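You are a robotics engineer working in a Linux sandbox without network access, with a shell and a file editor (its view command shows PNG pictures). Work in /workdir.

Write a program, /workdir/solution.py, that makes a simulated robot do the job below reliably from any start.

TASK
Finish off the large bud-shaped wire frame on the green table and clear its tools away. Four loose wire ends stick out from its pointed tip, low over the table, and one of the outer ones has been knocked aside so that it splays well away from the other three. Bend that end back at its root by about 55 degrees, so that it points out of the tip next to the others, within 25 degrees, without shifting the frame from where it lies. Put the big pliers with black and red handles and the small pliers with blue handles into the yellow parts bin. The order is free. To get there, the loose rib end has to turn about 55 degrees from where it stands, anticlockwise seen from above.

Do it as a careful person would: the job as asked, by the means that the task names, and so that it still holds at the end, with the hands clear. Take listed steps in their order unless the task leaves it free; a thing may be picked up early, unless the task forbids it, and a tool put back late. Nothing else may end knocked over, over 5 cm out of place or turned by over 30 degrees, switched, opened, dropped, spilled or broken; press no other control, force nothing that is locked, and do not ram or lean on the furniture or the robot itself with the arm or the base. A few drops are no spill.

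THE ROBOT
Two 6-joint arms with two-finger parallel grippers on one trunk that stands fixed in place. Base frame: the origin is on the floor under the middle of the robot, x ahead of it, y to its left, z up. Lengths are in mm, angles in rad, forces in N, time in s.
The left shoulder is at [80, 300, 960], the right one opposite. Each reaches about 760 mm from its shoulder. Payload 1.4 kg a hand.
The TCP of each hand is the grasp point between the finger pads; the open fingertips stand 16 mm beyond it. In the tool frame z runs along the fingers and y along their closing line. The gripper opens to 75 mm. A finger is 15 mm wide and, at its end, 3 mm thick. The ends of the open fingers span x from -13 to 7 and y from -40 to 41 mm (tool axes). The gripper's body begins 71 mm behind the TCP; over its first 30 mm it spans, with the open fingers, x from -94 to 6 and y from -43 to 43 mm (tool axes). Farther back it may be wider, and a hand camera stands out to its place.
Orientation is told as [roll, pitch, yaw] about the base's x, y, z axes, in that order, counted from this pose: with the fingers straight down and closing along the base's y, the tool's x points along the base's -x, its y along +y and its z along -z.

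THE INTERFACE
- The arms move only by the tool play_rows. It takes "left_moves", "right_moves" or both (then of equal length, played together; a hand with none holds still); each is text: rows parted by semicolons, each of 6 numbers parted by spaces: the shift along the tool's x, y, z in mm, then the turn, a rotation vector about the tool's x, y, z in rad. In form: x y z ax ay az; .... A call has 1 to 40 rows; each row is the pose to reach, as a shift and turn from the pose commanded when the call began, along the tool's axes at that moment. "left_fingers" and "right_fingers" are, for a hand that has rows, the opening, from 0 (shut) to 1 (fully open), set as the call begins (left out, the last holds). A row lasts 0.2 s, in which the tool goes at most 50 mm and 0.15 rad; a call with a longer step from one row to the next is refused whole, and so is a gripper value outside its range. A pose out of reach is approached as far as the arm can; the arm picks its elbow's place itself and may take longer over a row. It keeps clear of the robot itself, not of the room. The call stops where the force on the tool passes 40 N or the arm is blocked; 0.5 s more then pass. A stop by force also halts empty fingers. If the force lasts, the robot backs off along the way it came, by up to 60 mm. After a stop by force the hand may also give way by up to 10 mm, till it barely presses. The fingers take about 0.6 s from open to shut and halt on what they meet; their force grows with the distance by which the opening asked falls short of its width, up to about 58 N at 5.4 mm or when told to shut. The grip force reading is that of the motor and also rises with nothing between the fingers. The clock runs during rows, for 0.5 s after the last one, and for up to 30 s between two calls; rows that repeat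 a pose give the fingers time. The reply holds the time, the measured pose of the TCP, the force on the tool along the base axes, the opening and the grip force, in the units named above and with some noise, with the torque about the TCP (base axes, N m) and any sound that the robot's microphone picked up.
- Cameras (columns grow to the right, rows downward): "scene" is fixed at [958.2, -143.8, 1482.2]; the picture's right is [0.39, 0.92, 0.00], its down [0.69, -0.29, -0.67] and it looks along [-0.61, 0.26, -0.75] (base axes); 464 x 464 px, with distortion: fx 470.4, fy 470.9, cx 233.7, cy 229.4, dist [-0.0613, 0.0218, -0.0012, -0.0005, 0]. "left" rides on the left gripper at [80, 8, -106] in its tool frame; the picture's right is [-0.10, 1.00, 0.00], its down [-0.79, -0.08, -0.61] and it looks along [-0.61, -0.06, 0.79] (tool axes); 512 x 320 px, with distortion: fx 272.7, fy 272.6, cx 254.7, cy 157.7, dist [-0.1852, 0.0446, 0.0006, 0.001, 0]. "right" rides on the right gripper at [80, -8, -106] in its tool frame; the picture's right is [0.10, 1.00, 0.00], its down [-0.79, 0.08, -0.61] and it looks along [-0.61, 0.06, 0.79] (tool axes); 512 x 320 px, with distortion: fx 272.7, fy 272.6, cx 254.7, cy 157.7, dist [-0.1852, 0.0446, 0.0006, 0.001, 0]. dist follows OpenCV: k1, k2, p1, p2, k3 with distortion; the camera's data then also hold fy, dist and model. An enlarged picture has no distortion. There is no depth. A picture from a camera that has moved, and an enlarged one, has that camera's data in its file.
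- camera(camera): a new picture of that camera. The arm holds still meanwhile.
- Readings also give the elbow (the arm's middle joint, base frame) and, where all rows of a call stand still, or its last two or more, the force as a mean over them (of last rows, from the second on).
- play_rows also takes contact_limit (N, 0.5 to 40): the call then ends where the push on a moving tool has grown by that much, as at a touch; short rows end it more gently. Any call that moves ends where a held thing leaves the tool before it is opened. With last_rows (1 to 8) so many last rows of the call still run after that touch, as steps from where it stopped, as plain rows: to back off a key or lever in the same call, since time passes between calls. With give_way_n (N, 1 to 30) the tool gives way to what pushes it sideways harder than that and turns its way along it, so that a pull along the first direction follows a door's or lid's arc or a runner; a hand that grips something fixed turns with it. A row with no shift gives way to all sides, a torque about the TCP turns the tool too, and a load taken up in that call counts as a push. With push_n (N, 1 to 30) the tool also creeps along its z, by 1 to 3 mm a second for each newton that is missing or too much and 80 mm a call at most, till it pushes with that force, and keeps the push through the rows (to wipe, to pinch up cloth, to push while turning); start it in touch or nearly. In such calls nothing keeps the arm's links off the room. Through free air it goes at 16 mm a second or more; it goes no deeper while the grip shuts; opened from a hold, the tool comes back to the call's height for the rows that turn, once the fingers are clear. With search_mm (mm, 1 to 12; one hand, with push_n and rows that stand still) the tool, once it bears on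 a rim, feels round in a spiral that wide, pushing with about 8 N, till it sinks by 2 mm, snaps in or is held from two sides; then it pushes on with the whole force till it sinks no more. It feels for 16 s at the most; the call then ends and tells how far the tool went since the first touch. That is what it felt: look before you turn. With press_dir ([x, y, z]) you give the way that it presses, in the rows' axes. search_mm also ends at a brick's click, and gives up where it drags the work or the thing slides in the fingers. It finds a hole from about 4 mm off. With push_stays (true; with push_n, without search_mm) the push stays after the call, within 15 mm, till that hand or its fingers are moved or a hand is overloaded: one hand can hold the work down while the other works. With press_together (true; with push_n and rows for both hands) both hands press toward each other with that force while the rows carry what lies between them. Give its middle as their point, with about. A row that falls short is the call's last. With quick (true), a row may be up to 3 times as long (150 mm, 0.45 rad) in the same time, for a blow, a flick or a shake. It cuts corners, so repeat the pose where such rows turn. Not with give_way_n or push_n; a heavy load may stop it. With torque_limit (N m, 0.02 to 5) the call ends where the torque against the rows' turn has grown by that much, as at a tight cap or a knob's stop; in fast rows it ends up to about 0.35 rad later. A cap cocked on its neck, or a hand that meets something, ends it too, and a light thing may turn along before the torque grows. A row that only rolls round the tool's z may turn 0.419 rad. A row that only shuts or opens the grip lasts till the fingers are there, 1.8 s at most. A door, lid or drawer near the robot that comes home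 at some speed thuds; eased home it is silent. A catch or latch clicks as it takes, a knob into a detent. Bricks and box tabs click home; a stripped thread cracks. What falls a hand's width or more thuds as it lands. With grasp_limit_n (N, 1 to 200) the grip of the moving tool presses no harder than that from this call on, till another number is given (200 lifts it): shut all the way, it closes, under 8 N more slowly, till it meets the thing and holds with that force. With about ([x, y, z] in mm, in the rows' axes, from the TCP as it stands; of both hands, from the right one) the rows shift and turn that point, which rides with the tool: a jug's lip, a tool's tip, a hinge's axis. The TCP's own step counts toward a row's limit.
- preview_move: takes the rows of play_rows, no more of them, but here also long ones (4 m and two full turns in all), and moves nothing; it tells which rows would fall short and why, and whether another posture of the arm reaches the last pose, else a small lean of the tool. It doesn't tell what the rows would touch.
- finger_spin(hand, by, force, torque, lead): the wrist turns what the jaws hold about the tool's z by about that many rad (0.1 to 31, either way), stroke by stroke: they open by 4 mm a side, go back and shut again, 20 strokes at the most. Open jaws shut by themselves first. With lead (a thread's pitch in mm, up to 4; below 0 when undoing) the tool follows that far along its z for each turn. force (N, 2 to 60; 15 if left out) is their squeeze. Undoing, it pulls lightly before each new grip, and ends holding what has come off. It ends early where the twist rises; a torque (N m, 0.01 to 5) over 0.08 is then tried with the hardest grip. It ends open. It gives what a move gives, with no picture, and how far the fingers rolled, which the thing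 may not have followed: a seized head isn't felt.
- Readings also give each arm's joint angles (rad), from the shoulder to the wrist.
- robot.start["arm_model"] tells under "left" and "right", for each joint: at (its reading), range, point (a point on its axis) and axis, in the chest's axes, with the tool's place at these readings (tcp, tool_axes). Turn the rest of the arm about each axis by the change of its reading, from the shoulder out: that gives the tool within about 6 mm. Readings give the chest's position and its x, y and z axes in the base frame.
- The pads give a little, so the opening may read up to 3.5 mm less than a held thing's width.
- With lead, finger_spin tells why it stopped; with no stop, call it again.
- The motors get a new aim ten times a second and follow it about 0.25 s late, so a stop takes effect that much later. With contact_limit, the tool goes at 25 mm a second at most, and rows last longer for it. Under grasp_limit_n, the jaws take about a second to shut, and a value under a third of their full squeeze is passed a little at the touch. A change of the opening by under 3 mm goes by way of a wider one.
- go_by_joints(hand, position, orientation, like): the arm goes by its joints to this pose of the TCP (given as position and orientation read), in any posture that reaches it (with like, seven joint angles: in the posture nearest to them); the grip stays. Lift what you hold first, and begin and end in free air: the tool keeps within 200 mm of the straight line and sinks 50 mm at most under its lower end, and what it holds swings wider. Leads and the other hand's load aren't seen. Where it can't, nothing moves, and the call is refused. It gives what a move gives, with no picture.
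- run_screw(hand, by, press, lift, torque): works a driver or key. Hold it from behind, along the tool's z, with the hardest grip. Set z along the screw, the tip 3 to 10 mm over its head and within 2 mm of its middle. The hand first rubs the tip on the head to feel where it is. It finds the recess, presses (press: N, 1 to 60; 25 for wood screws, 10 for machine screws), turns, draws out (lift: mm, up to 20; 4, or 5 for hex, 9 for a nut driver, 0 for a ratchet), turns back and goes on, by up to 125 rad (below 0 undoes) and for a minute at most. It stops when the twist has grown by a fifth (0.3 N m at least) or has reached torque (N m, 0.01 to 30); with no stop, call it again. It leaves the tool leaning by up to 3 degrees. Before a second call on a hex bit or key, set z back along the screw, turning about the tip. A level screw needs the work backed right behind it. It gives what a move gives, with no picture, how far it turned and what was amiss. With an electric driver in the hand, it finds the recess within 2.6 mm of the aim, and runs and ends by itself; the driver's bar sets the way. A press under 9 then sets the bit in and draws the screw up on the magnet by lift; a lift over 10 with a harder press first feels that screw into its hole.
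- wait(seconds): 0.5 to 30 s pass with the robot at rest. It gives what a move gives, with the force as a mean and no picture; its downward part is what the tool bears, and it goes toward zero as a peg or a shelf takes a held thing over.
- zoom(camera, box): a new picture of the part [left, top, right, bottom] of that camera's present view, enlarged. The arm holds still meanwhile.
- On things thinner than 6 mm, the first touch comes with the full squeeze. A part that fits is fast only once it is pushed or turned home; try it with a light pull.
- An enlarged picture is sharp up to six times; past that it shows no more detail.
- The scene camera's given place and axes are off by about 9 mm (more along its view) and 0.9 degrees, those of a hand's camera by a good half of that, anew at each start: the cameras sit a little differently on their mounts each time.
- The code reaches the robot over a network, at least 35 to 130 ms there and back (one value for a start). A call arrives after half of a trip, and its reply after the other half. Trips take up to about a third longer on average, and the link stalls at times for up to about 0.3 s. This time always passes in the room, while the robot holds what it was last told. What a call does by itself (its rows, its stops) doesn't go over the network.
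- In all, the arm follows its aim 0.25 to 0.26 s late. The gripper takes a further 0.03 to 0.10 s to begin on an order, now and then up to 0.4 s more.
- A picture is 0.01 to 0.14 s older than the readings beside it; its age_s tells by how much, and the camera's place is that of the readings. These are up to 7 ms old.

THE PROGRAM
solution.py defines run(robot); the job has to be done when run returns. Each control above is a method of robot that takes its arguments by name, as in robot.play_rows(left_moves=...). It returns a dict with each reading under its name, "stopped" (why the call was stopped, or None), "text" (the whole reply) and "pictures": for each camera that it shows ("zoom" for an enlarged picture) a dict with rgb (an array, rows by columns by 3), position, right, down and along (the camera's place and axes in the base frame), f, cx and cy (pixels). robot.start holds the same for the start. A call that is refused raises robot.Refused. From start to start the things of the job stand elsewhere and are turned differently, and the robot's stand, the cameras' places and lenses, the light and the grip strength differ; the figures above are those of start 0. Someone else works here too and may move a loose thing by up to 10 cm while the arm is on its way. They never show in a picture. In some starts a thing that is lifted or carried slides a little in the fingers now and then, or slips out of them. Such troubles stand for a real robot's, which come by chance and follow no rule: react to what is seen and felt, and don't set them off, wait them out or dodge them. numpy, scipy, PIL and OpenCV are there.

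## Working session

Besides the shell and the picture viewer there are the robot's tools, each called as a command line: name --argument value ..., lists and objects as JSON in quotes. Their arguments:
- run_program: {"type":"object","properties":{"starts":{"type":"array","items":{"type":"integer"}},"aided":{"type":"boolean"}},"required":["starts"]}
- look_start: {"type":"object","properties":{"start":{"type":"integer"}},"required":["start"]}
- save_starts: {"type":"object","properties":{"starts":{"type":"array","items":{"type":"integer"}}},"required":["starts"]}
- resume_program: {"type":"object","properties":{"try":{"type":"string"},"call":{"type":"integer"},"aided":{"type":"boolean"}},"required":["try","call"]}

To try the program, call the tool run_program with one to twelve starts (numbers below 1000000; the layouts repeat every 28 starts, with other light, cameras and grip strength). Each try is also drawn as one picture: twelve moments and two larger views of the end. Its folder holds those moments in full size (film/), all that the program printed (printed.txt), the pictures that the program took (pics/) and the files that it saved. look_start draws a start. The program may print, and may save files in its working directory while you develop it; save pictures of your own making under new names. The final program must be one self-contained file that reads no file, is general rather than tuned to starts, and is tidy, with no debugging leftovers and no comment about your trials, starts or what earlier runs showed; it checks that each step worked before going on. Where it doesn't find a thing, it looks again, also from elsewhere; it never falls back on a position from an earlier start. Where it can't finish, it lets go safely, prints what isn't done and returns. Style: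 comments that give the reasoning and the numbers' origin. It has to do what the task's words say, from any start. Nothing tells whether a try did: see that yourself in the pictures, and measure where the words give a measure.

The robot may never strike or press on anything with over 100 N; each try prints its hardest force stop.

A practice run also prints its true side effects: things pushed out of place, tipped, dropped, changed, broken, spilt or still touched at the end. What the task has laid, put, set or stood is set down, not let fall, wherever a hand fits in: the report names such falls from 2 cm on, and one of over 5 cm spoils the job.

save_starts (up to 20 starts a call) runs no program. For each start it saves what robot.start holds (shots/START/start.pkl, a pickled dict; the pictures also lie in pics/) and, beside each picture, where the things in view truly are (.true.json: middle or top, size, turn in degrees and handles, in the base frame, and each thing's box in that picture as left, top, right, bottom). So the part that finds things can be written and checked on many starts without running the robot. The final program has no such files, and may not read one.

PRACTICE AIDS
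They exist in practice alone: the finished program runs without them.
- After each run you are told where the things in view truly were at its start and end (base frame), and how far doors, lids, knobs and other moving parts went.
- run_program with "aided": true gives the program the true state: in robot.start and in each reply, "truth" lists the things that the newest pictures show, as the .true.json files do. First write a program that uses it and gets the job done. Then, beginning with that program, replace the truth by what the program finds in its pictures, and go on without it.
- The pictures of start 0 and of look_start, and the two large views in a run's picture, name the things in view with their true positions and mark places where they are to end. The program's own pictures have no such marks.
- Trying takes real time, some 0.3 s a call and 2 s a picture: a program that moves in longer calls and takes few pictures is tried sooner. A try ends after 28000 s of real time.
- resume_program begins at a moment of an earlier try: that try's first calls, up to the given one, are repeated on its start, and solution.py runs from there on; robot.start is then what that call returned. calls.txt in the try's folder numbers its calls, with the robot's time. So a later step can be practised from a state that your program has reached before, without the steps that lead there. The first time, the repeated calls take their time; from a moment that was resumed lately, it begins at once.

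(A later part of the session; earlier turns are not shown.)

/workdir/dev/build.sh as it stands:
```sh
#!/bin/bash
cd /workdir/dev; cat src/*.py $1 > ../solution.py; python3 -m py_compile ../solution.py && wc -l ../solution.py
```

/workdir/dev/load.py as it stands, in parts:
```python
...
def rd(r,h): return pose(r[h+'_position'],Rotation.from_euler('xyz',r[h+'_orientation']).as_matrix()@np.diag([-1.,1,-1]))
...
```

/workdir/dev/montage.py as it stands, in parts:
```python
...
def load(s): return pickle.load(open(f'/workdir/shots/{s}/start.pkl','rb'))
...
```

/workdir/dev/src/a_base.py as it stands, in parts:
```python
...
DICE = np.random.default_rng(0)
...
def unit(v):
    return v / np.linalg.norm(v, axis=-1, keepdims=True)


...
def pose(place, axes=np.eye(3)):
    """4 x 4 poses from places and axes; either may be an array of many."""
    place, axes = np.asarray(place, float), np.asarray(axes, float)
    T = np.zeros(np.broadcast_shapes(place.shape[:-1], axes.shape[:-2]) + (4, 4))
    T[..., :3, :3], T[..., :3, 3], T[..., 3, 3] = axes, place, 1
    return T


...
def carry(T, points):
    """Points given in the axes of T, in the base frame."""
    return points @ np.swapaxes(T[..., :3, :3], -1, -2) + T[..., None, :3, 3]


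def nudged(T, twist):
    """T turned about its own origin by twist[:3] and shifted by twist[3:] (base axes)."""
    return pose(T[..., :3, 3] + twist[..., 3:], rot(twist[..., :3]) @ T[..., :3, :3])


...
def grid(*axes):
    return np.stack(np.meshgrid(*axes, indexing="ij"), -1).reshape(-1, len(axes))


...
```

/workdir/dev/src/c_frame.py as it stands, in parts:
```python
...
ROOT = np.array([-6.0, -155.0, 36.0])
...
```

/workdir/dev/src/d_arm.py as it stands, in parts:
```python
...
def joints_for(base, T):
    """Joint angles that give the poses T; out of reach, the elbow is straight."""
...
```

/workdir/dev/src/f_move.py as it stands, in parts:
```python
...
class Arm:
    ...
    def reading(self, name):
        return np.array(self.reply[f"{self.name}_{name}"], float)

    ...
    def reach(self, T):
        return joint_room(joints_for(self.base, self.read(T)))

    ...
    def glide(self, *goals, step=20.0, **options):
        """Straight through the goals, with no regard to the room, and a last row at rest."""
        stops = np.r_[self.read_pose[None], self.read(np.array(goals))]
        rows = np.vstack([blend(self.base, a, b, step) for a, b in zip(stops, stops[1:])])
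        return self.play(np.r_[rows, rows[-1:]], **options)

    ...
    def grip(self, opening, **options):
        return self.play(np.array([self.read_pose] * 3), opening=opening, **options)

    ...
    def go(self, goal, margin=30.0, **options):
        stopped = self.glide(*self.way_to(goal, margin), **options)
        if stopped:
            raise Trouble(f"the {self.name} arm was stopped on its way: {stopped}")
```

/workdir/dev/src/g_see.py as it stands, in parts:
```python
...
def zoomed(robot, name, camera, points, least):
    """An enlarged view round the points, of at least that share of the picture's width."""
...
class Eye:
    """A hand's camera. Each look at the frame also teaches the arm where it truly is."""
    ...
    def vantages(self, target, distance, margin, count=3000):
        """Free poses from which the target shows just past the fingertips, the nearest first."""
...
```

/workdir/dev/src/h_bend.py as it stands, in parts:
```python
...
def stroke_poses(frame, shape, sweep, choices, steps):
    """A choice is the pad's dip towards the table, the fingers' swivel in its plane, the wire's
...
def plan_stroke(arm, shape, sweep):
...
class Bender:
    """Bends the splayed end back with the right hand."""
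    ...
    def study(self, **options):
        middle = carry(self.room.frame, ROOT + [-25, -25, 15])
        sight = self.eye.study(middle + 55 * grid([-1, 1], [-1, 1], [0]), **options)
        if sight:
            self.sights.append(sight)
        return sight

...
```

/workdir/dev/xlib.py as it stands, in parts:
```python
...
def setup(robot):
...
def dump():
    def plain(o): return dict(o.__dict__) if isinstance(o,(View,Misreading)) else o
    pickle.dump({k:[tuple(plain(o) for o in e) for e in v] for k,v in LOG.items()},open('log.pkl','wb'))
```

View /workdir/viz/a.png

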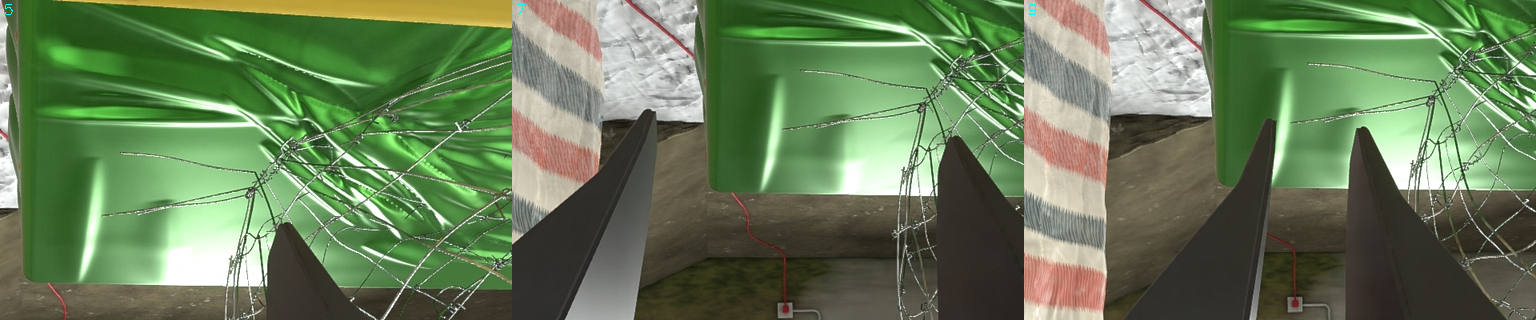

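```bash
cd /workdir/dev; cat > t.py <<'E'
from load import *
for run in('009_start6','007_start11'):
    L=pickle.load(open(f'/workdir/runs/{run}/log.pkl','rb'))
    if isinstance(L,dict): print(L.keys()); continue
    rows=[]
    for r in L:
        if isinstance(r,dict) and 'right_joint angles' in r:
            q=joints_for(np.array([60,-300,960.]),rd(r,'right')); qm=np.array(r['right_joint angles'])[[0,1,3,4,5,6]]; qm[4]-=np.pi/2
            rows.append(np.r_[q[2],(q-qm)*1000])
    rows=np.array(rows); print(len(rows)); rows=rows[np.argsort(rows[:,0])]; print(rows[np.linspace(0,len(rows)-1,8).astype(int)])
E
python3 t.py; for r in 013_start13 013_start4 013_start6 014_start13 014_start4 014_start6 015_start4 015_start8 015_start13 015_start19 016_start4 016_start6 017_start4 017_start6; do echo $r $(ls ../runs/$r/pics | grep zoom.png | cut -c1-3 | head -8); done; cat ../runs/017_start6/pics/007_zoom.json
```

```text
0
013_start13 001 005 007 009 012 014 016 021
013_start4 001 005 007 009 012 014 016 022
013_start6 001 005 007 009 012 014 016 023
014_start13 001 005 007 009 012 014 016 020
014_start4 001 005 007 009 012 014 016 025
014_start6 001 005 007 009 012 014 016 023
015_start4 001 005 007 009 012 014 016
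015_start8 001 005 007 009 012 014 016 020
015_start13 001 005 007 009 012 014 016 022
015_start19 001 005 007 009 012 014 016
016_start4 001 005 007 009 012 014 018 021
016_start6 001 005 007 009 012 016 022 024
017_start4 001 005 007 009 012 014 020 022
017_start6 001 005 007 009 012 014 018 021
{"position": [400.5, -237.4, 996.3], "right": [-0.1152, 0.9897, 0.0847], "down": [0.4345, -0.0265, 0.9003], "along": [0.8933, 0.1405, -0.427], "f": 578.4, "cx": 264.1, "cy": 181.3, "age_s": 0.029}Traceback (most recent call last):
  File "/workdir/dev/t.py", line 10, in <module>
    rows=np.array(rows); print(len(rows)); rows=rows[np.argsort(rows[:,0])]; print(rows[np.linspace(0,len(rows)-1,8).astype(int)])
                                                                ~~~~^^^^^
IndexError: too many indices for array: array is 1-dimensional, but 2 were indexed
```

```bash
cd /workdir/dev; cat > x7.py <<'E'

def run(robot):
    rec=[]; fing=[]
    orig=robot.play_rows
    class W:
        def __getattr__(s,k): return getattr(robot,k)
        def play_rows(s,**kw):
            r=orig(**kw); rec.append((kw,{k:v for k,v in r.items() if k not in('pictures','truth','text')})); return r
    rb=W()
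    try:
        room,L,arm,T,C=setup(rb); eye=Eye(arm)
        arm.glide(pose([330,-300,960],arm.pose[:3,:3]))
        B=Bender(eye); room.end=np.zeros(3)
        target = carry(room.frame, ROOT + [-25, -25, 15])[0]
        arm.go(eye.vantages(target, (380, 450), 50)[0], 50); B.study()
        for k in range(2):
            st=eye.vantages(target,(240,320),35); lines = unit(target - (st @ eye.mount)[:, :3, 3]); st=st[lines[:,2]<-0.6]
            arm.go(st[k*len(st)//3],35); B.study()
            for o in (75,20) if k==0 else (20,75):
                arm.grip(o); v=zoomed(robot,'right',eye.mount,grid([-3],[-55,55],[-10,35]),0.3)
                fing.append((dict(v.__dict__),eye.mount,float(arm.reading('grip_width')),arm.read_pose))
        arm.grip(20); room.end=None
        choice,_=plan_stroke(arm,np.radians([20,0,0]),0.4)
        P=stroke_poses(room.frame,np.radians([20,0,0]),0.4,choice[None],3)[0][0,0]; room.end=np.zeros(3)
        for off in([0,-70,50],[-40,-70,70]):
            G=nudged(P,np.r_[0,0,0,off])
            while arm.reach(G)<0.05: G[0,3]-=3
            arm.go(G,25); rec.append(None); G=arm.read_pose; at=np.zeros(3)
            for k in range(40):
                step=unit(DICE.normal(size=3)-at/15)*DICE.choice([2,5,10,16]); at+=step
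                v=step@G[:3,:3]; n=int(np.linalg.norm(step)/4)+1
                rb.play_rows(right_moves='; '.join('%.3f %.3f %.3f 0 0 0'%tuple(v*min(i+1,n)/n) for i in range(n+1)))
            arm.reply=robot.wait(seconds=0.5); rec.append(None)
    finally: pickle.dump((rec,fing,{k:v for k,v in robot.start.items() if k not in('pictures','truth')}),open('ctl.pkl','wb'))
E
./build.sh "xlib.py x7.py"
```

```text
1145 ../solution.py
```

run_program --starts '[6,9,4]' --aided true

```text
start 6: the program ran to its end; ended at 145 s after 102 calls; force stops 0; side effects: none; picture: runs/018_start6/film.png
truly, at the start (base frame, mm): combination pliers middle [385.0, 107.0, 728.0], turned -99.0 degrees; scrap tray top [458.0, -140.0, 724.0], turned -180.0 degrees; small blue pliers middle [389.0, 392.0, 727.0], turned 52.0 degrees; pliers handle middle [363.0, 400.0, 726.0], turned to 6.0 degrees (shut 0.0, open 32.0); parts bin middle [458.0, -140.0, 782.0], turned -180.0 degrees; pliers handle middle [412.0, 117.0, 728.0], turned to 1.0 degrees (shut 0.0, open 32.0); thick wooden mandrel middle [548.0, 480.0, 780.0], turned -180.0 degrees; upright wire end middle [594.0, 580.0, 827.0], turned to -0.0 degrees (shut 0.0, open 178.0); upright wire end tip middle [699.0, 513.0, 879.0], turned to -0.0 degrees (shut 0.0, open 178.0); red lamp cord middle [148.0, -549.0, 1093.0]; large wire frame middle [744.0, 84.0, 870.0], turned -180.0 degrees; small started wire frame middle [678.0, 600.0, 770.0], turned 180.0 degrees
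truly, at the end (base frame, mm): combination pliers middle [385.0, 107.0, 728.0], turned -99.0 degrees; scrap tray top [458.0, -140.0, 724.0], turned -180.0 degrees; small blue pliers middle [389.0, 392.0, 727.0], turned 52.0 degrees; loose rib end tip middle [685.0, -89.0, 782.0], turned to -0.0 degrees (shut 0.0, open 178.0); loose rib end tip middle [745.0, -160.0, 752.0], turned to -0.0 degrees (shut 0.0, open 178.0); loose rib end middle middle [710.0, -80.0, 770.0], turned to -0.0 degrees (shut 0.0, open 178.0); loose rib end tip middle [780.0, -167.0, 777.0], turned to -0.0 degrees (shut 0.0, open 178.0); loose rib end middle middle [747.0, -123.0, 756.0], turned to -0.0 degrees (shut 0.0, open 178.0); loose rib end middle middle [772.0, -125.0, 771.0], turned to -0.0 degrees (shut 0.0, open 178.0); loose rib end middle [750.0, -93.0, 759.0], turned to -0.0 degrees (shut 0.0, open 178.0); pliers handle middle [363.0, 400.0, 726.0], turned to 6.0 degrees (shut 0.0, open 32.0); loose rib end middle [764.0, -91.0, 766.0], turned to -0.0 degrees (shut 0.0, open 178.0); loose rib end middle middle [792.0, -110.0, 761.0], turned to 0.0 degrees (shut 0.0, open 178.0); loose rib end tip middle [805.0, -142.0, 760.0], turned to -0.0 degrees (shut 0.0, open 178.0); loose rib end middle [782.0, -86.0, 761.0], turned to -0.0 degrees (shut 0.0, open 178.0); parts bin middle [458.0, -140.0, 782.0], turned -180.0 degrees
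truly, parts that move: pliers handle turns from 0 (shut) to 32 (open) degrees: 6 at the start, 6 to 6 on the way, 6 at the end; pliers handle turns from 0 (shut) to 32 (open) degrees: 1 at the start, 1 to 1 on the way, 1 at the end; upright wire end turns from 0 (shut) to 178 (open) degrees: -0 at the start, -0 to -0 on the way, -0 at the end; upright wire end tip turns from 0 (shut) to 178 (open) degrees: -0 at the start, -0 to -0 on the way, -0 at the end; straight wire end tip turns from 0 (shut) to 178 (open) degrees: -0 at the start, -0 to -0 on the way, -0 at the end; straight wire end middle turns from 0 (shut) to 178 (open) degrees: -0 at the start, -0 to -0 on the way, -0 at the end; raised wire end middle turns from 0 (shut) to 178 (open) degrees: 0 at the start, 0 to 0 on the way, 0 at the end; raised wire end tip turns from 0 (shut) to 178 (open) degrees: -0 at the start, -0 to -0 on the way, -0 at the end
scene share 0.36
frame [762.1  93.4] off [18.1  9.4] 0.4
reg 0.46 [-3.1 -1.9 -0.8 16.9 10.1 -2.7]
reg 0.50 [-0.8  0.2 -0.1  2.8  7.4 -4. ]
reg 0.47 [-0.   0.2  0.4 -2.2  5.8 -2.1]

start 9: the program ran to its end; ended at 139 s after 101 calls; force stops 0; side effects: none; picture: runs/018_start9/film.png
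truly, at the start (base frame, mm): combination pliers middle [369.0, 302.0, 728.0], turned -83.0 degrees; scrap tray top [415.0, -88.0, 724.0], turned 119.0 degrees; small blue pliers middle [481.0, 553.0, 727.0], turned -24.0 degrees; pliers handle middle [393.0, 319.0, 728.0], turned to 1.0 degrees (shut 0.0, open 32.0); parts bin middle [415.0, -88.0, 782.0], turned 119.0 degrees; large wire frame middle [656.0, 246.0, 870.0], turned -180.0 degrees; pliers handle middle [482.0, 580.0, 726.0], turned to 6.0 degrees (shut 0.0, open 32.0); thick wooden mandrel middle [460.0, 641.0, 780.0], turned -180.0 degrees; red lamp cord middle [98.0, -499.0, 1093.0]
truly, at the end (base frame, mm): loose rib end middle [643.0, 89.0, 760.0], turned to 55.0 degrees (shut 0.0, open 178.0); combination pliers middle [369.0, 302.0, 728.0], turned -83.0 degrees; small blue pliers middle [481.0, 553.0, 727.0], turned -24.0 degrees; loose rib end tip middle [597.0, 72.0, 782.0], turned to -0.0 degrees (shut 0.0, open 178.0); parts bin middle [415.0, -88.0, 782.0], turned 119.0 degrees; loose rib end tip middle [658.0, 1.0, 752.0], turned to -0.0 degrees (shut 0.0, open 178.0); loose rib end middle middle [622.0, 82.0, 770.0], turned to -0.0 degrees (shut 0.0, open 178.0); pliers handle middle [393.0, 319.0, 728.0], turned to 1.0 degrees (shut 0.0, open 32.0); loose rib end middle middle [659.0, 39.0, 756.0], turned to -0.0 degrees (shut 0.0, open 178.0); loose rib end tip middle [692.0, -5.0, 777.0], turned to -0.0 degrees (shut 0.0, open 178.0); loose rib end middle middle [684.0, 37.0, 771.0], turned to -0.0 degrees (shut 0.0, open 178.0); loose rib end tip middle [718.0, 20.0, 760.0], turned to -0.0 degrees (shut 0.0, open 178.0); loose rib end middle [694.0, 76.0, 761.0], turned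 to -0.0 degrees (shut 0.0, open 178.0); raised wire end middle middle [545.0, 304.0, 977.0], turned to 0.0 degrees (shut 0.0, open 178.0); large wire frame middle [656.0, 246.0, 870.0], turned -180.0 degrees; pliers handle middle [482.0, 580.0, 726.0], turned to 6.0 degrees (shut 0.0, open 32.0)
truly, parts that move: pliers handle turns from 0 (shut) to 32 (open) degrees: 1 at the start, 1 to 1 on the way, 1 at the end; pliers handle turns from 0 (shut) to 32 (open) degrees: 6 at the start, 6 to 6 on the way, 6 at the end; raised wire end turns from 0 (shut) to 178 (open) degrees: -0 at the start, -0 to -0 on the way, -0 at the end; raised wire end middle turns from 0 (shut) to 178 (open) degrees: 0 at the start, 0 to 0 on the way, 0 at the end; raised wire end tip turns from 0 (shut) to 178 (open) degrees: -0 at the start, -0 to -0 on the way, -0 at the end; loose rib end middle turns from 0 (shut) to 178 (open) degrees: -0 at the start, -0 to -0 on the way, -0 at the end; loose rib end tip turns from 0 (shut) to 178 (open) degrees: -0 at the start, -0 to -0 on the way, -0 at the end; loose rib end tip turns from 0 (shut) to 178 (open) degrees: -0 at the start, -0 to -0 on the way, -0 at the end
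scene share 0.37
frame [664.4 240.7] off [ 8.4 -5.3] -0.3
reg 0.47 [ 0.1 -0.8 -3.1  3.6  2.   2.1]
reg 0.49 [-0.7  0.5 -0.1  0.8 -1.8 -1. ]
reg 0.45 [-0.3  0.4  0.7 -3.   0.1 -1.3]

start 4: the program ran to its end; ended at 141 s after 101 calls; force stops 0; side effects: none; picture: runs/018_start4/film.png
truly, at the start (base frame, mm): combination pliers middle [318.0, 185.0, 728.0], turned -86.0 degrees; scrap tray top [370.0, -88.0, 724.0], turned -180.0 degrees; small blue pliers middle [319.0, 415.0, 727.0], turned 83.0 degrees; pliers handle middle [343.0, 201.0, 728.0], turned to 1.0 degrees (shut 0.0, open 32.0); pliers handle middle [293.0, 408.0, 726.0], turned to 6.0 degrees (shut 0.0, open 32.0); parts bin middle [370.0, -88.0, 782.0], turned -180.0 degrees; thick wooden mandrel middle [460.0, 532.0, 780.0], turned -180.0 degrees; large wire frame middle [656.0, 136.0, 870.0], turned -180.0 degrees; upright wire end tip middle [611.0, 565.0, 879.0], turned to -0.0 degrees (shut 0.0, open 178.0); upright wire end middle middle [610.0, 567.0, 851.0], turned to -0.0 degrees (shut 0.0, open 178.0); loose rib end tip middle [597.0, -37.0, 782.0], turned to -0.0 degrees (shut 0.0, open 178.0); small started wire frame middle [590.0, 652.0, 770.0], turned 180.0 degrees; red lamp cord middle [98.0, -549.0, 1093.0]; long hooked wire end middle middle [817.0, 169.0, 955.0], turned to 0.0 degrees (shut 0.0, open 178.0); long hooked wire end tip middle [817.0, 167.0, 963.0], turned to 0.0 degrees (shut 0.0, open 178.0)
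truly, at the end (base frame, mm): combination pliers middle [318.0, 185.0, 728.0], turned -86.0 degrees; small blue pliers middle [319.0, 415.0, 727.0], turned 83.0 degrees; loose rib end tip middle [597.0, -37.0, 782.0], turned to -0.0 degrees (shut 0.0, open 178.0); loose rib end tip middle [657.0, -108.0, 752.0], turned to -0.0 degrees (shut 0.0, open 178.0); loose rib end tip middle [692.0, -115.0, 777.0], turned to -0.0 degrees (shut 0.0, open 178.0); loose rib end middle middle [659.0, -71.0, 756.0], turned to -0.0 degrees (shut 0.0, open 178.0); loose rib end middle middle [684.0, -73.0, 771.0], turned to -0.0 degrees (shut 0.0, open 178.0); pliers handle middle [343.0, 201.0, 728.0], turned to 1.0 degrees (shut 0.0, open 32.0); loose rib end middle [662.0, -41.0, 759.0], turned to -0.0 degrees (shut 0.0, open 178.0); raised wire end middle middle [546.0, 194.0, 977.0], turned to 0.0 degrees (shut 0.0, open 178.0); loose rib end middle [676.0, -39.0, 766.0], turned to -0.0 degrees (shut 0.0, open 178.0); raised wire end tip middle [565.0, 209.0, 987.0], turned to -0.0 degrees (shut 0.0, open 178.0); loose rib end tip middle [717.0, -90.0, 760.0], turned to -0.0 degrees (shut 0.0, open 178.0); loose rib end middle middle [704.0, -58.0, 761.0], turned to 0.0 degrees (shut 0.0, open 178.0); pliers handle middle [293.0, 408.0, 726.0], turned to 6.0 degrees (shut 0.0, open 32.0); loose rib end middle [694.0, -34.0, 761.0], turned to -0.0 degrees (shut 0.0, open 178.0)
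truly, parts that move: pliers handle turns from 0 (shut) to 32 (open) degrees: 1 at the start, 1 to 1 on the way, 1 at the end; pliers handle turns from 0 (shut) to 32 (open) degrees: 6 at the start, 6 to 6 on the way, 6 at the end; upright wire end tip turns from 0 (shut) to 178 (open) degrees: -0 at the start, -0 to -0 on the way, -0 at the end; upright wire end middle turns from 0 (shut) to 178 (open) degrees: -0 at the start, -0 to -0 on the way, -0 at the end; loose rib end tip turns from 0 (shut) to 178 (open) degrees: -0 at the start, -0 to -0 on the way, -0 at the end; long hooked wire end middle turns from 0 (shut) to 178 (open) degrees: 0 at the start, 0 to 0 on the way, 0 at the end; long hooked wire end tip turns from 0 (shut) to 178 (open) degrees: 0 at the start, 0 to 0 on the way, 0 at the end; straight wire end middle turns from 0 (shut) to 178 (open) degrees: -0 at the start, -0 to -0 on the way, -0 at the end
scene share 0.36
frame [659.1 131. ] off [ 3.1 -5. ] 0.2
reg 0.48 [ -2.2   0.1   1.5  12.   -8.3 -10. ]
reg 0.54 [-0.3  0.1 -0.1  2.5  2.3  1.8]
reg 0.47 [ 0.4  0.5  0.7 -1.8 -1.8  0.8]
```

```bash
cd /workdir; ls; ls dev dev/src; wc -l dev/src/*.py; cat dev/build.sh
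```

```text
__pycache__
dev
pics
runs
shots
solution.py
start0
viz
dev:
P1.npy
P2.npy
P3.npy
P4.npy
P5.npy
Pall.npy
build.sh
cands.pkl
e1.py
e2.py
e3.py
errfit.py
handshape.py
lib0.py
lines.pkl
load.py
mont.py
montage.py
reach.py
rec1.py
rec10.py
rec11.py
rec12.py
rec2.py
rec3.py
rec4.py
rec5.py
rec6.py
rec7.py
rec8.py
rec9.py
src
t.py
t_bend.py
t_bend2.py
t_bend3.py
t_bend4.py
t_bend5.py
t_bin.py
t_f.py
t_f2.py
t_fr.py
t_fr2.py
t_fr3.py
t_fr4.py
t_kin.py
t_lay.py
t_lim.py
t_log.py
t_o.py
t_ov.py
t_pin.py
t_plan.py
t_pt.py
t_scene.py
t_sh.py
tab.py
tab2.py
tab3.py
tips1.py
v1.py
votes.npz
wm.py
x1.py
x2.py
x3.py
x4.py
x5.py
x6.py
x7.py
xlib.py

dev/src:
a_base.py
b_model.py
c_frame.py
d_arm.py
e_room.py
f_move.py
g_see.py
h_bend.py
  154 dev/src/a_base.py
   63 dev/src/b_model.py
  118 dev/src/c_frame.py
  138 dev/src/d_arm.py
   62 dev/src/e_room.py
  166 dev/src/f_move.py
  171 dev/src/g_see.py
  193 dev/src/h_bend.py
 1065 total
#!/bin/bash
cd /workdir/dev; cat src/*.py $1 > ../solution.py; python3 -m py_compile ../solution.py && wc -l ../solution.py
```

```bash
cd /workdir/dev/src; cat a_base.py c_frame.py; head -c 1500 b_model.py
```

```text
import cv2
import numpy as np
from scipy import ndimage
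from scipy.linalg import block_diag
from scipy.optimize import least_squares, minimize
from scipy.sparse.csgraph import dijkstra
from scipy.spatial import ConvexHull, cKDTree
from scipy.spatial.transform import Rotation

TABLE = 720.0  # height of the table's top; lengths are in mm, in the base frame
X, Y, Z = np.eye(3)
DICE = np.random.default_rng(0)


class Trouble(Exception):
    """A step that could not be done."""


# ---------------------------------------------------------------- geometry

def rot(vector):
    matrices = Rotation.from_rotvec(np.reshape(vector, (-1, 3))).as_matrix()
    return matrices.reshape(*np.shape(vector), 3)


def rotvec(matrix):
    return Rotation.from_matrix(matrix.reshape(-1, 3, 3)).as_rotvec().reshape(matrix.shape[:-1])


def turn(axis, angle):
    return rot(np.multiply.outer(angle, axis))


def unit(v):
    return v / np.linalg.norm(v, axis=-1, keepdims=True)


def dot(a, b):
    return (a * b).sum(-1)


def pose(place, axes=np.eye(3)):
    """4 x 4 poses from places and axes; either may be an array of many."""
    place, axes = np.asarray(place, float), np.asarray(axes, float)
    T = np.zeros(np.broadcast_shapes(place.shape[:-1], axes.shape[:-2]) + (4, 4))
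    T[..., :3, :3], T[..., :3, 3], T[..., 3, 3] = axes, place, 1
    return T


def lying(x, y, yaw, z=TABLE):
    return pose(np.stack(np.broadcast_arrays(x, y, z), -1), turn(Z, yaw))


def heading(T):
    return np.arctan2(T[..., 1, 0], T[..., 0, 0])


def carry(T, points):
    """Points given in the axes of T, in the base frame."""
    return points @ np.swapaxes(T[..., :3, :3], -1, -2) + T[..., None, :3, 3]


def nudged(T, twist):
    """T turned about its own origin by twist[:3] and shifted by twist[3:] (base axes)."""
    return pose(T[..., :3, 3] + twist[..., 3:], rot(twist[..., :3]) @ T[..., :3, :3])


def twist_between(A, B):
    """The twist that nudges A onto B."""
    spin = rotvec(B[..., :3, :3] @ np.swapaxes(A[..., :3, :3], -1, -2))
    return np.concatenate([spin, B[..., :3, 3] - A[..., :3, 3]], -1)


def along_line(corners, step):
    """Evenly spaced points on a polyline."""
    corners = np.asarray(corners, float)
    length = np.r_[0, np.cumsum(np.linalg.norm(np.diff(corners, axis=0), axis=1))]
    at = np.linspace(0, length[-1], int(np.ceil(length[-1] / step)) + 1)
    return np.stack([np.interp(at, length, column) for column in corners.T], 1)


def grid(*axes):
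    return np.stack(np.meshgrid(*axes, indexing="ij"), -1).reshape(-1, len(axes))


def search(cost, low, high, count=3000, rounds=6):
    """The cheapest row between low and high, and its cost: random trials, then ever smaller
    changes to the best ones. cost takes many rows at once."""
    low, high = np.array([low, high], float)
    trials = DICE.uniform(low, high, (count, len(low)))
    for k in range(rounds + 1):
        costs = cost(trials)
        order = np.argsort(costs)[:20]
        kept = trials[order]
        changes = DICE.normal(0, 0.08 * 0.7 ** k, (15, *kept.shape)) * (high - low)
        trials = np.clip(np.vstack([kept, *(kept + changes)]), low, high)
    return kept[0], costs[order[0]]


# ---------------------------------------------------------------- pictures

class View:
    """A picture as a pinhole camera; pose has the axes right, down and along."""

    def __init__(self, picture):
        self.rgb, self.f = picture["rgb"], picture["f"]
        self.centre = np.array([picture["cx"], picture["cy"]])
        axes = np.array([picture[k] for k in ("right", "down", "along")], float).T
        self.pose = pose(picture["position"], rot(rotvec(axes)))
        self.valid = np.ones(self.rgb.shape[:2], bool)
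        if "dist" in picture:
            self.straighten(picture)

    def straighten(self, picture):
        """Take the lens' distortion out. Half as many pixels again keep thin wires sharp,
        and a canvas a fifth wider keeps the edges, which move outwards."""
        def matrix(fx, fy):
            return np.array([[fx, 0, self.centre[0]], [0, fy, self.centre[1]], [0, 0, 1]])
        lens = matrix(self.f, picture["fy"])
        size = (np.array(self.rgb.shape[1::-1]) * 1.8).astype(int)
        self.f, self.centre = 1.5 * self.f, size / 2
        maps = cv2.initUndistortRectifyMap(lens, np.asarray(picture["dist"], float), None,
                                           matrix(self.f, self.f), size, cv2.CV_32FC1)
        self.valid = cv2.remap(self.valid.astype(np.uint8), *maps, cv2.INTER_NEAREST) > 0
        self.rgb = cv2.remap(self.rgb, *maps, cv2.INTER_CUBIC, borderMode=cv2.BORDER_REPLICATE)

    def project(self, points, camera=None):
        """Pixels and depths of points, for the view's own pose or a trial one."""
        camera = self.pose if camera is None else camera
        local = (points - camera[:3, 3]) @ camera[:3, :3]
        depth = local[..., 2]
        return local[..., :2] * (self.f / np.maximum(depth, 1))[..., None] + self.centre, depth

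    def rays(self, pixels):
        """Directions through pixels, in the camera's axes, with a depth of 1."""
        flat = (np.asarray(pixels, float) - self.centre) / self.f
        return np.concatenate([flat, np.ones(flat.shape[:-1] + (1,))], -1)

    def on_plane(self, pixels, z):
        rays = self.rays(pixels) @ self.pose[:3, :3].T
        return self.pose[:3, 3] + rays * (z - self.pose[2, 3]) / np.minimum(rays[..., 2:], -1e-3)


def sample(image, pixels):
    """Values of an image at pixels, 0 outside it."""
    return ndimage.map_coordinates(image, np.moveaxis(pixels, -1, 0)[::-1], np.float32, order=1)


def disc(size):
    return cv2.getStructuringElement(cv2.MORPH_ELLIPSE, (size, size))


def blur(image, sigma):
    return cv2.GaussianBlur(image.astype(np.float32), (0, 0), sigma)


def wire_points(lines, step=2.5):
    """Points along wires, and the wires' directions there."""
    points = [along_line(line, step) for line in lines]
    return np.vstack(points), np.vstack([unit(np.gradient(p, axis=0)) for p in points])


NEAT_ENDS = [[(7, -166, 39), (6, -188, 38), (1, -225, 34), (1, -263, 30)],
             [(19, -163, 44), (22, -187, 48), (33, -230, 54), (39, -272, 60)],
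             [(34, -162, 40), (42, -178, 42), (54, -211, 41), (68, -241, 39)]]
ROOT = np.array([-6.0, -155.0, 36.0])
SPLAYED_END = np.array([ROOT, (-21, -158, 43), (-46, -170, 56), (-72, -176, 68)])
HINGE, DROOP = unit(np.array([[0.45, -0.11, 0.89], [-0.3, 0.92, 0.27]]))
RIB_LINES = [[[float(n) for n in corner.split(",")] for corner in line.split()]
             for line in RIBS.split(";")]
WIRE, WIRE_WAY = wire_points(RIB_LINES + NEAT_ENDS)


def end_corners(shapes):
    """The splayed end in the frame's axes. A shape is its turn about the root, its droop at
    the first kink and its curl at the second."""
    shapes = np.asarray(shapes, float)
    corners = np.tile(SPLAYED_END, shapes.shape[:-1] + (1, 1))
    for k, axis in (2, HINGE), (1, DROOP), (0, HINGE):
        spin = np.swapaxes(turn(axis, shapes[..., k]), -1, -2)
        corners[..., k:, :] = SPLAYED_END[k] + (corners[..., k:, :] - SPLAYED_END[k]) @ spin
    return corners


class Wires:
    """The thin grey lines that a view shows against the green cloth."""

    def __init__(self, view, distance):
        self.view = view
        width = max(2.0, 2.0 * view.f / distance)  # the wire is about 2 mm thick
        image = blur(view.rgb, max(0.6, width / 4))
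        around = disc(int(2 * width + 2) | 1)
        red, blue = ((image[..., k] + 4) / (image[..., 1] + 4) for k in (0, 2))
        # A wire is greyer than the cloth beside it. So is a highlight on a crease, but that
        # only adds white light, whereas a wire also takes green light away.
        grey = (red + blue) / 2
        cloth = cv2.morphologyEx(grey, cv2.MORPH_OPEN, around)
        greyer = (grey - cloth) / np.maximum(1 - cloth, 0.15)
        light = (image / 255) ** 2.2
        green = np.maximum(light[..., 1] - (light[..., 0] + light[..., 2]) / 2, 0)
        filled = cv2.morphologyEx(green, cv2.MORPH_CLOSE, around)
        hiding = (filled - green) / (filled + 0.002) * np.clip((0.97 - light[..., 1]) / 0.2, 0, 1)
        self.on_cloth = view.valid & (blur(image[..., 1] - image[..., 0], 3) > 12)
        for share in (red, blue):
            self.on_cloth &= cv2.morphologyEx(share, cv2.MORPH_OPEN, around) < 0.88
        self.strength = np.clip(np.minimum(greyer, hiding), 0, 1) * self.on_cloth
        self.trace(max(1.2, width / 3))

    def trace(self, sigma):
        """For every pixel, the nearest point on a wire's middle line and the normal there."""
        level = np.sqrt(self.strength).astype(np.float32)
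        smooth, xx, yy, xy = (ndimage.gaussian_filter(level, sigma, order=order)
                              for order in ((0, 0), (0, 2), (2, 0), (1, 1)))
        sharpness = (np.hypot((xx - yy) / 2, xy) - (xx + yy) / 2) * sigma ** 2
        angle = np.arctan2(-2 * xy, yy - xx) / 2
        normal = np.dstack([np.cos(angle), np.sin(angle)])
        pixel = np.dstack(np.indices(level.shape, np.float32)[::-1])
        ahead, behind = (cv2.remap(smooth, pixel + s * normal, None, cv2.INTER_LINEAR)
                         for s in (1, -1))
        crest = (sharpness > 0.04) & (smooth >= ahead) & (smooth >= behind)
        offset = np.clip((ahead - behind) / (2 * (2 * smooth - ahead - behind) + 1e-6), -0.5, 0.5)
        self.gap, nearest = ndimage.distance_transform_edt(~crest, return_indices=True)
        self.crest = (pixel + offset[..., None] * normal)[tuple(nearest)]
        self.normal = normal[tuple(nearest)]

    def contrast(self, sigma):
        """Positive on wires, and zero on average, so that a thicket scores nothing."""
        level = np.clip(2.5 * self.strength, 0, 1)
        return blur(level, sigma) - blur(level, 3 * sigma + 2)

    def match(self, points, ways, camera, slack):
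        """Pair model points with seen wires. A seen wire and the camera span a plane; returns
        which points lie over the cloth, how well each fits (0 to 1, for a slack in mm), the
        planes' normals and the points' distances from them."""
        pixels, depth = self.view.project(points, camera)
        rounded = np.round(pixels).astype(int)
        inside = np.clip(rounded, 0, np.array(self.gap.shape[::-1]) - 1)
        at = inside[:, 1], inside[:, 0]
        seen = (inside == rounded).all(1) & self.on_cloth[at] & (depth > 30)
        across = self.normal[at]
        level = dot(across, self.view.rays(self.crest[at])[:, :2])
        normal = unit(np.c_[across, -level]) @ camera[:3, :3].T
        miss = dot(points - camera[:3, 3], normal)
        apart = np.maximum(np.abs(miss), (self.gap[at] - 0.7) * depth / self.view.f)
        fit = seen * np.exp(-(apart / slack) ** 2 / 2 - (dot(normal, ways) / 0.15) ** 2 / 2)
        return seen, fit, normal, miss

    def align(self, points, ways, camera):
        """Move the camera till the model lies on the seen wires (iterated closest points).
        Returns the share that fits, the camera, and the information on the camera's twist."""
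        # Ten points along a wire count as one measurement, as their errors go together.
        damping = np.diag([0.05 ** -2] * 3 + [12.0 ** -2] * 3)
        for slack in [4] * 4 + [2.5] * 5 + [1.5] * 4 + [1] * 4:
            seen, fit, normal, miss = self.match(points, ways, camera, slack)
            lever = np.c_[np.cross(points - camera[:3, 3], normal), normal]
            information = lever.T @ (lever * fit[:, None]) / 10
            camera = nudged(camera, np.linalg.solve(information + damping,
                                                    lever.T @ (fit * miss) / 10))
        return fit.sum() / (seen.sum() + 100), camera, information

    def slide(self, points, camera, reach, contrast):
        """The camera, panned by up to reach (rad) to where the points meet most wire."""
        span = int(reach * self.view.f)
        padded = np.pad(contrast, 2 * span)
        pixels = np.round(self.view.project(points, camera)[0]).astype(int) + span
        total = np.zeros((2 * span + 1, 2 * span + 1), np.float32)
        for u, v in pixels[((pixels >= 0) & (pixels + 2 * span < padded.shape[::-1])).all(1)]:
            total += padded[v:v + 2 * span + 1, u:u + 2 * span + 1]
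        shift = np.array(np.unravel_index(total.argmax(), total.shape)[::-1]) - span
        middle = np.median(pixels, 0) - span
        pan = np.cross(*unit(self.view.rays([middle + shift, middle])))
        return nudged(camera, np.r_[camera[:3, :3] @ pan, 0, 0, 0])
RIBS = """
-206,6,185 -197,-30,162 -187,-44,150 -178,-60,141 -173,-69,131 -168,-74,124 -163,-78,118
-153,-86,111 -136,-97,102 -119,-104,93 -64,-127,57; -67,-99,31 -81,-89,33 -106,-65,37 -131,-42,43
-153,-18,51 -183,17,65 -191,31,72 -198,62,83 -201,72,90 -205,88,106; -13,-138,26 -57,-117,40
-105,-86,55 -126,-70,62 -159,-39,74 -167,-29,80 -181,-13,92 -193,3,101 -198,19,109 -206,54,129;
-184,23,68 -172,43,50 -158,62,34 -148,73,25 -131,87,13 -115,95,3; -106,121,6 -121,120,14
-150,121,37 -161,120,48 -169,116,56 -181,105,66 -190,90,74 -200,58,94 -206,40,116; -10,-131,20
-34,-103,19 -64,-72,14 -92,-37,13 -118,-6,17 -126,5,20 -148,43,25 -157,63,30 -161,73,33 -170,98,48
-172,118,60; -156,84,207 -129,84,208 -100,86,212 -62,84,211 -31,84,214 -15,81,212 4,77,212
29,74,216 49,73,215 66,70,213 101,70,209 124,65,206 143,62,202; -174,-105,181 -172,-108,179
-164,-113,170 -147,-121,151 -126,-134,128 -110,-142,114 -96,-144,103 -40,-151,64 -13,-154,42;
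53,180,0 53,139,2 52,105,1; -190,119,96 -181,121,101 -161,127,121 -144,132,133 -134,135,139
-122,138,143; -126,143,137 -149,137,118 -162,134,105 -175,130,88; -92,149,140 -80,150,139
-60,150,141 -48,146,143 -19,141,153 1,136,158 22,131,157 44,129,159 58,130,158 82,130,154
96,129,153 102,128,153 130,122,150 169,110,148; -126,116,173 -108,115,176 -82,117,183 -68,116,184
-40,111,183 -14,112,186 -2,112,185 26,110,179 56,112,178 78,111,175 99,109,173 121,108,172
153,101,166; -53,121,176 -60,112,185 -72,95,197 -78,80,214 -83,65,225 -94,40,239; -17,-185,1
```

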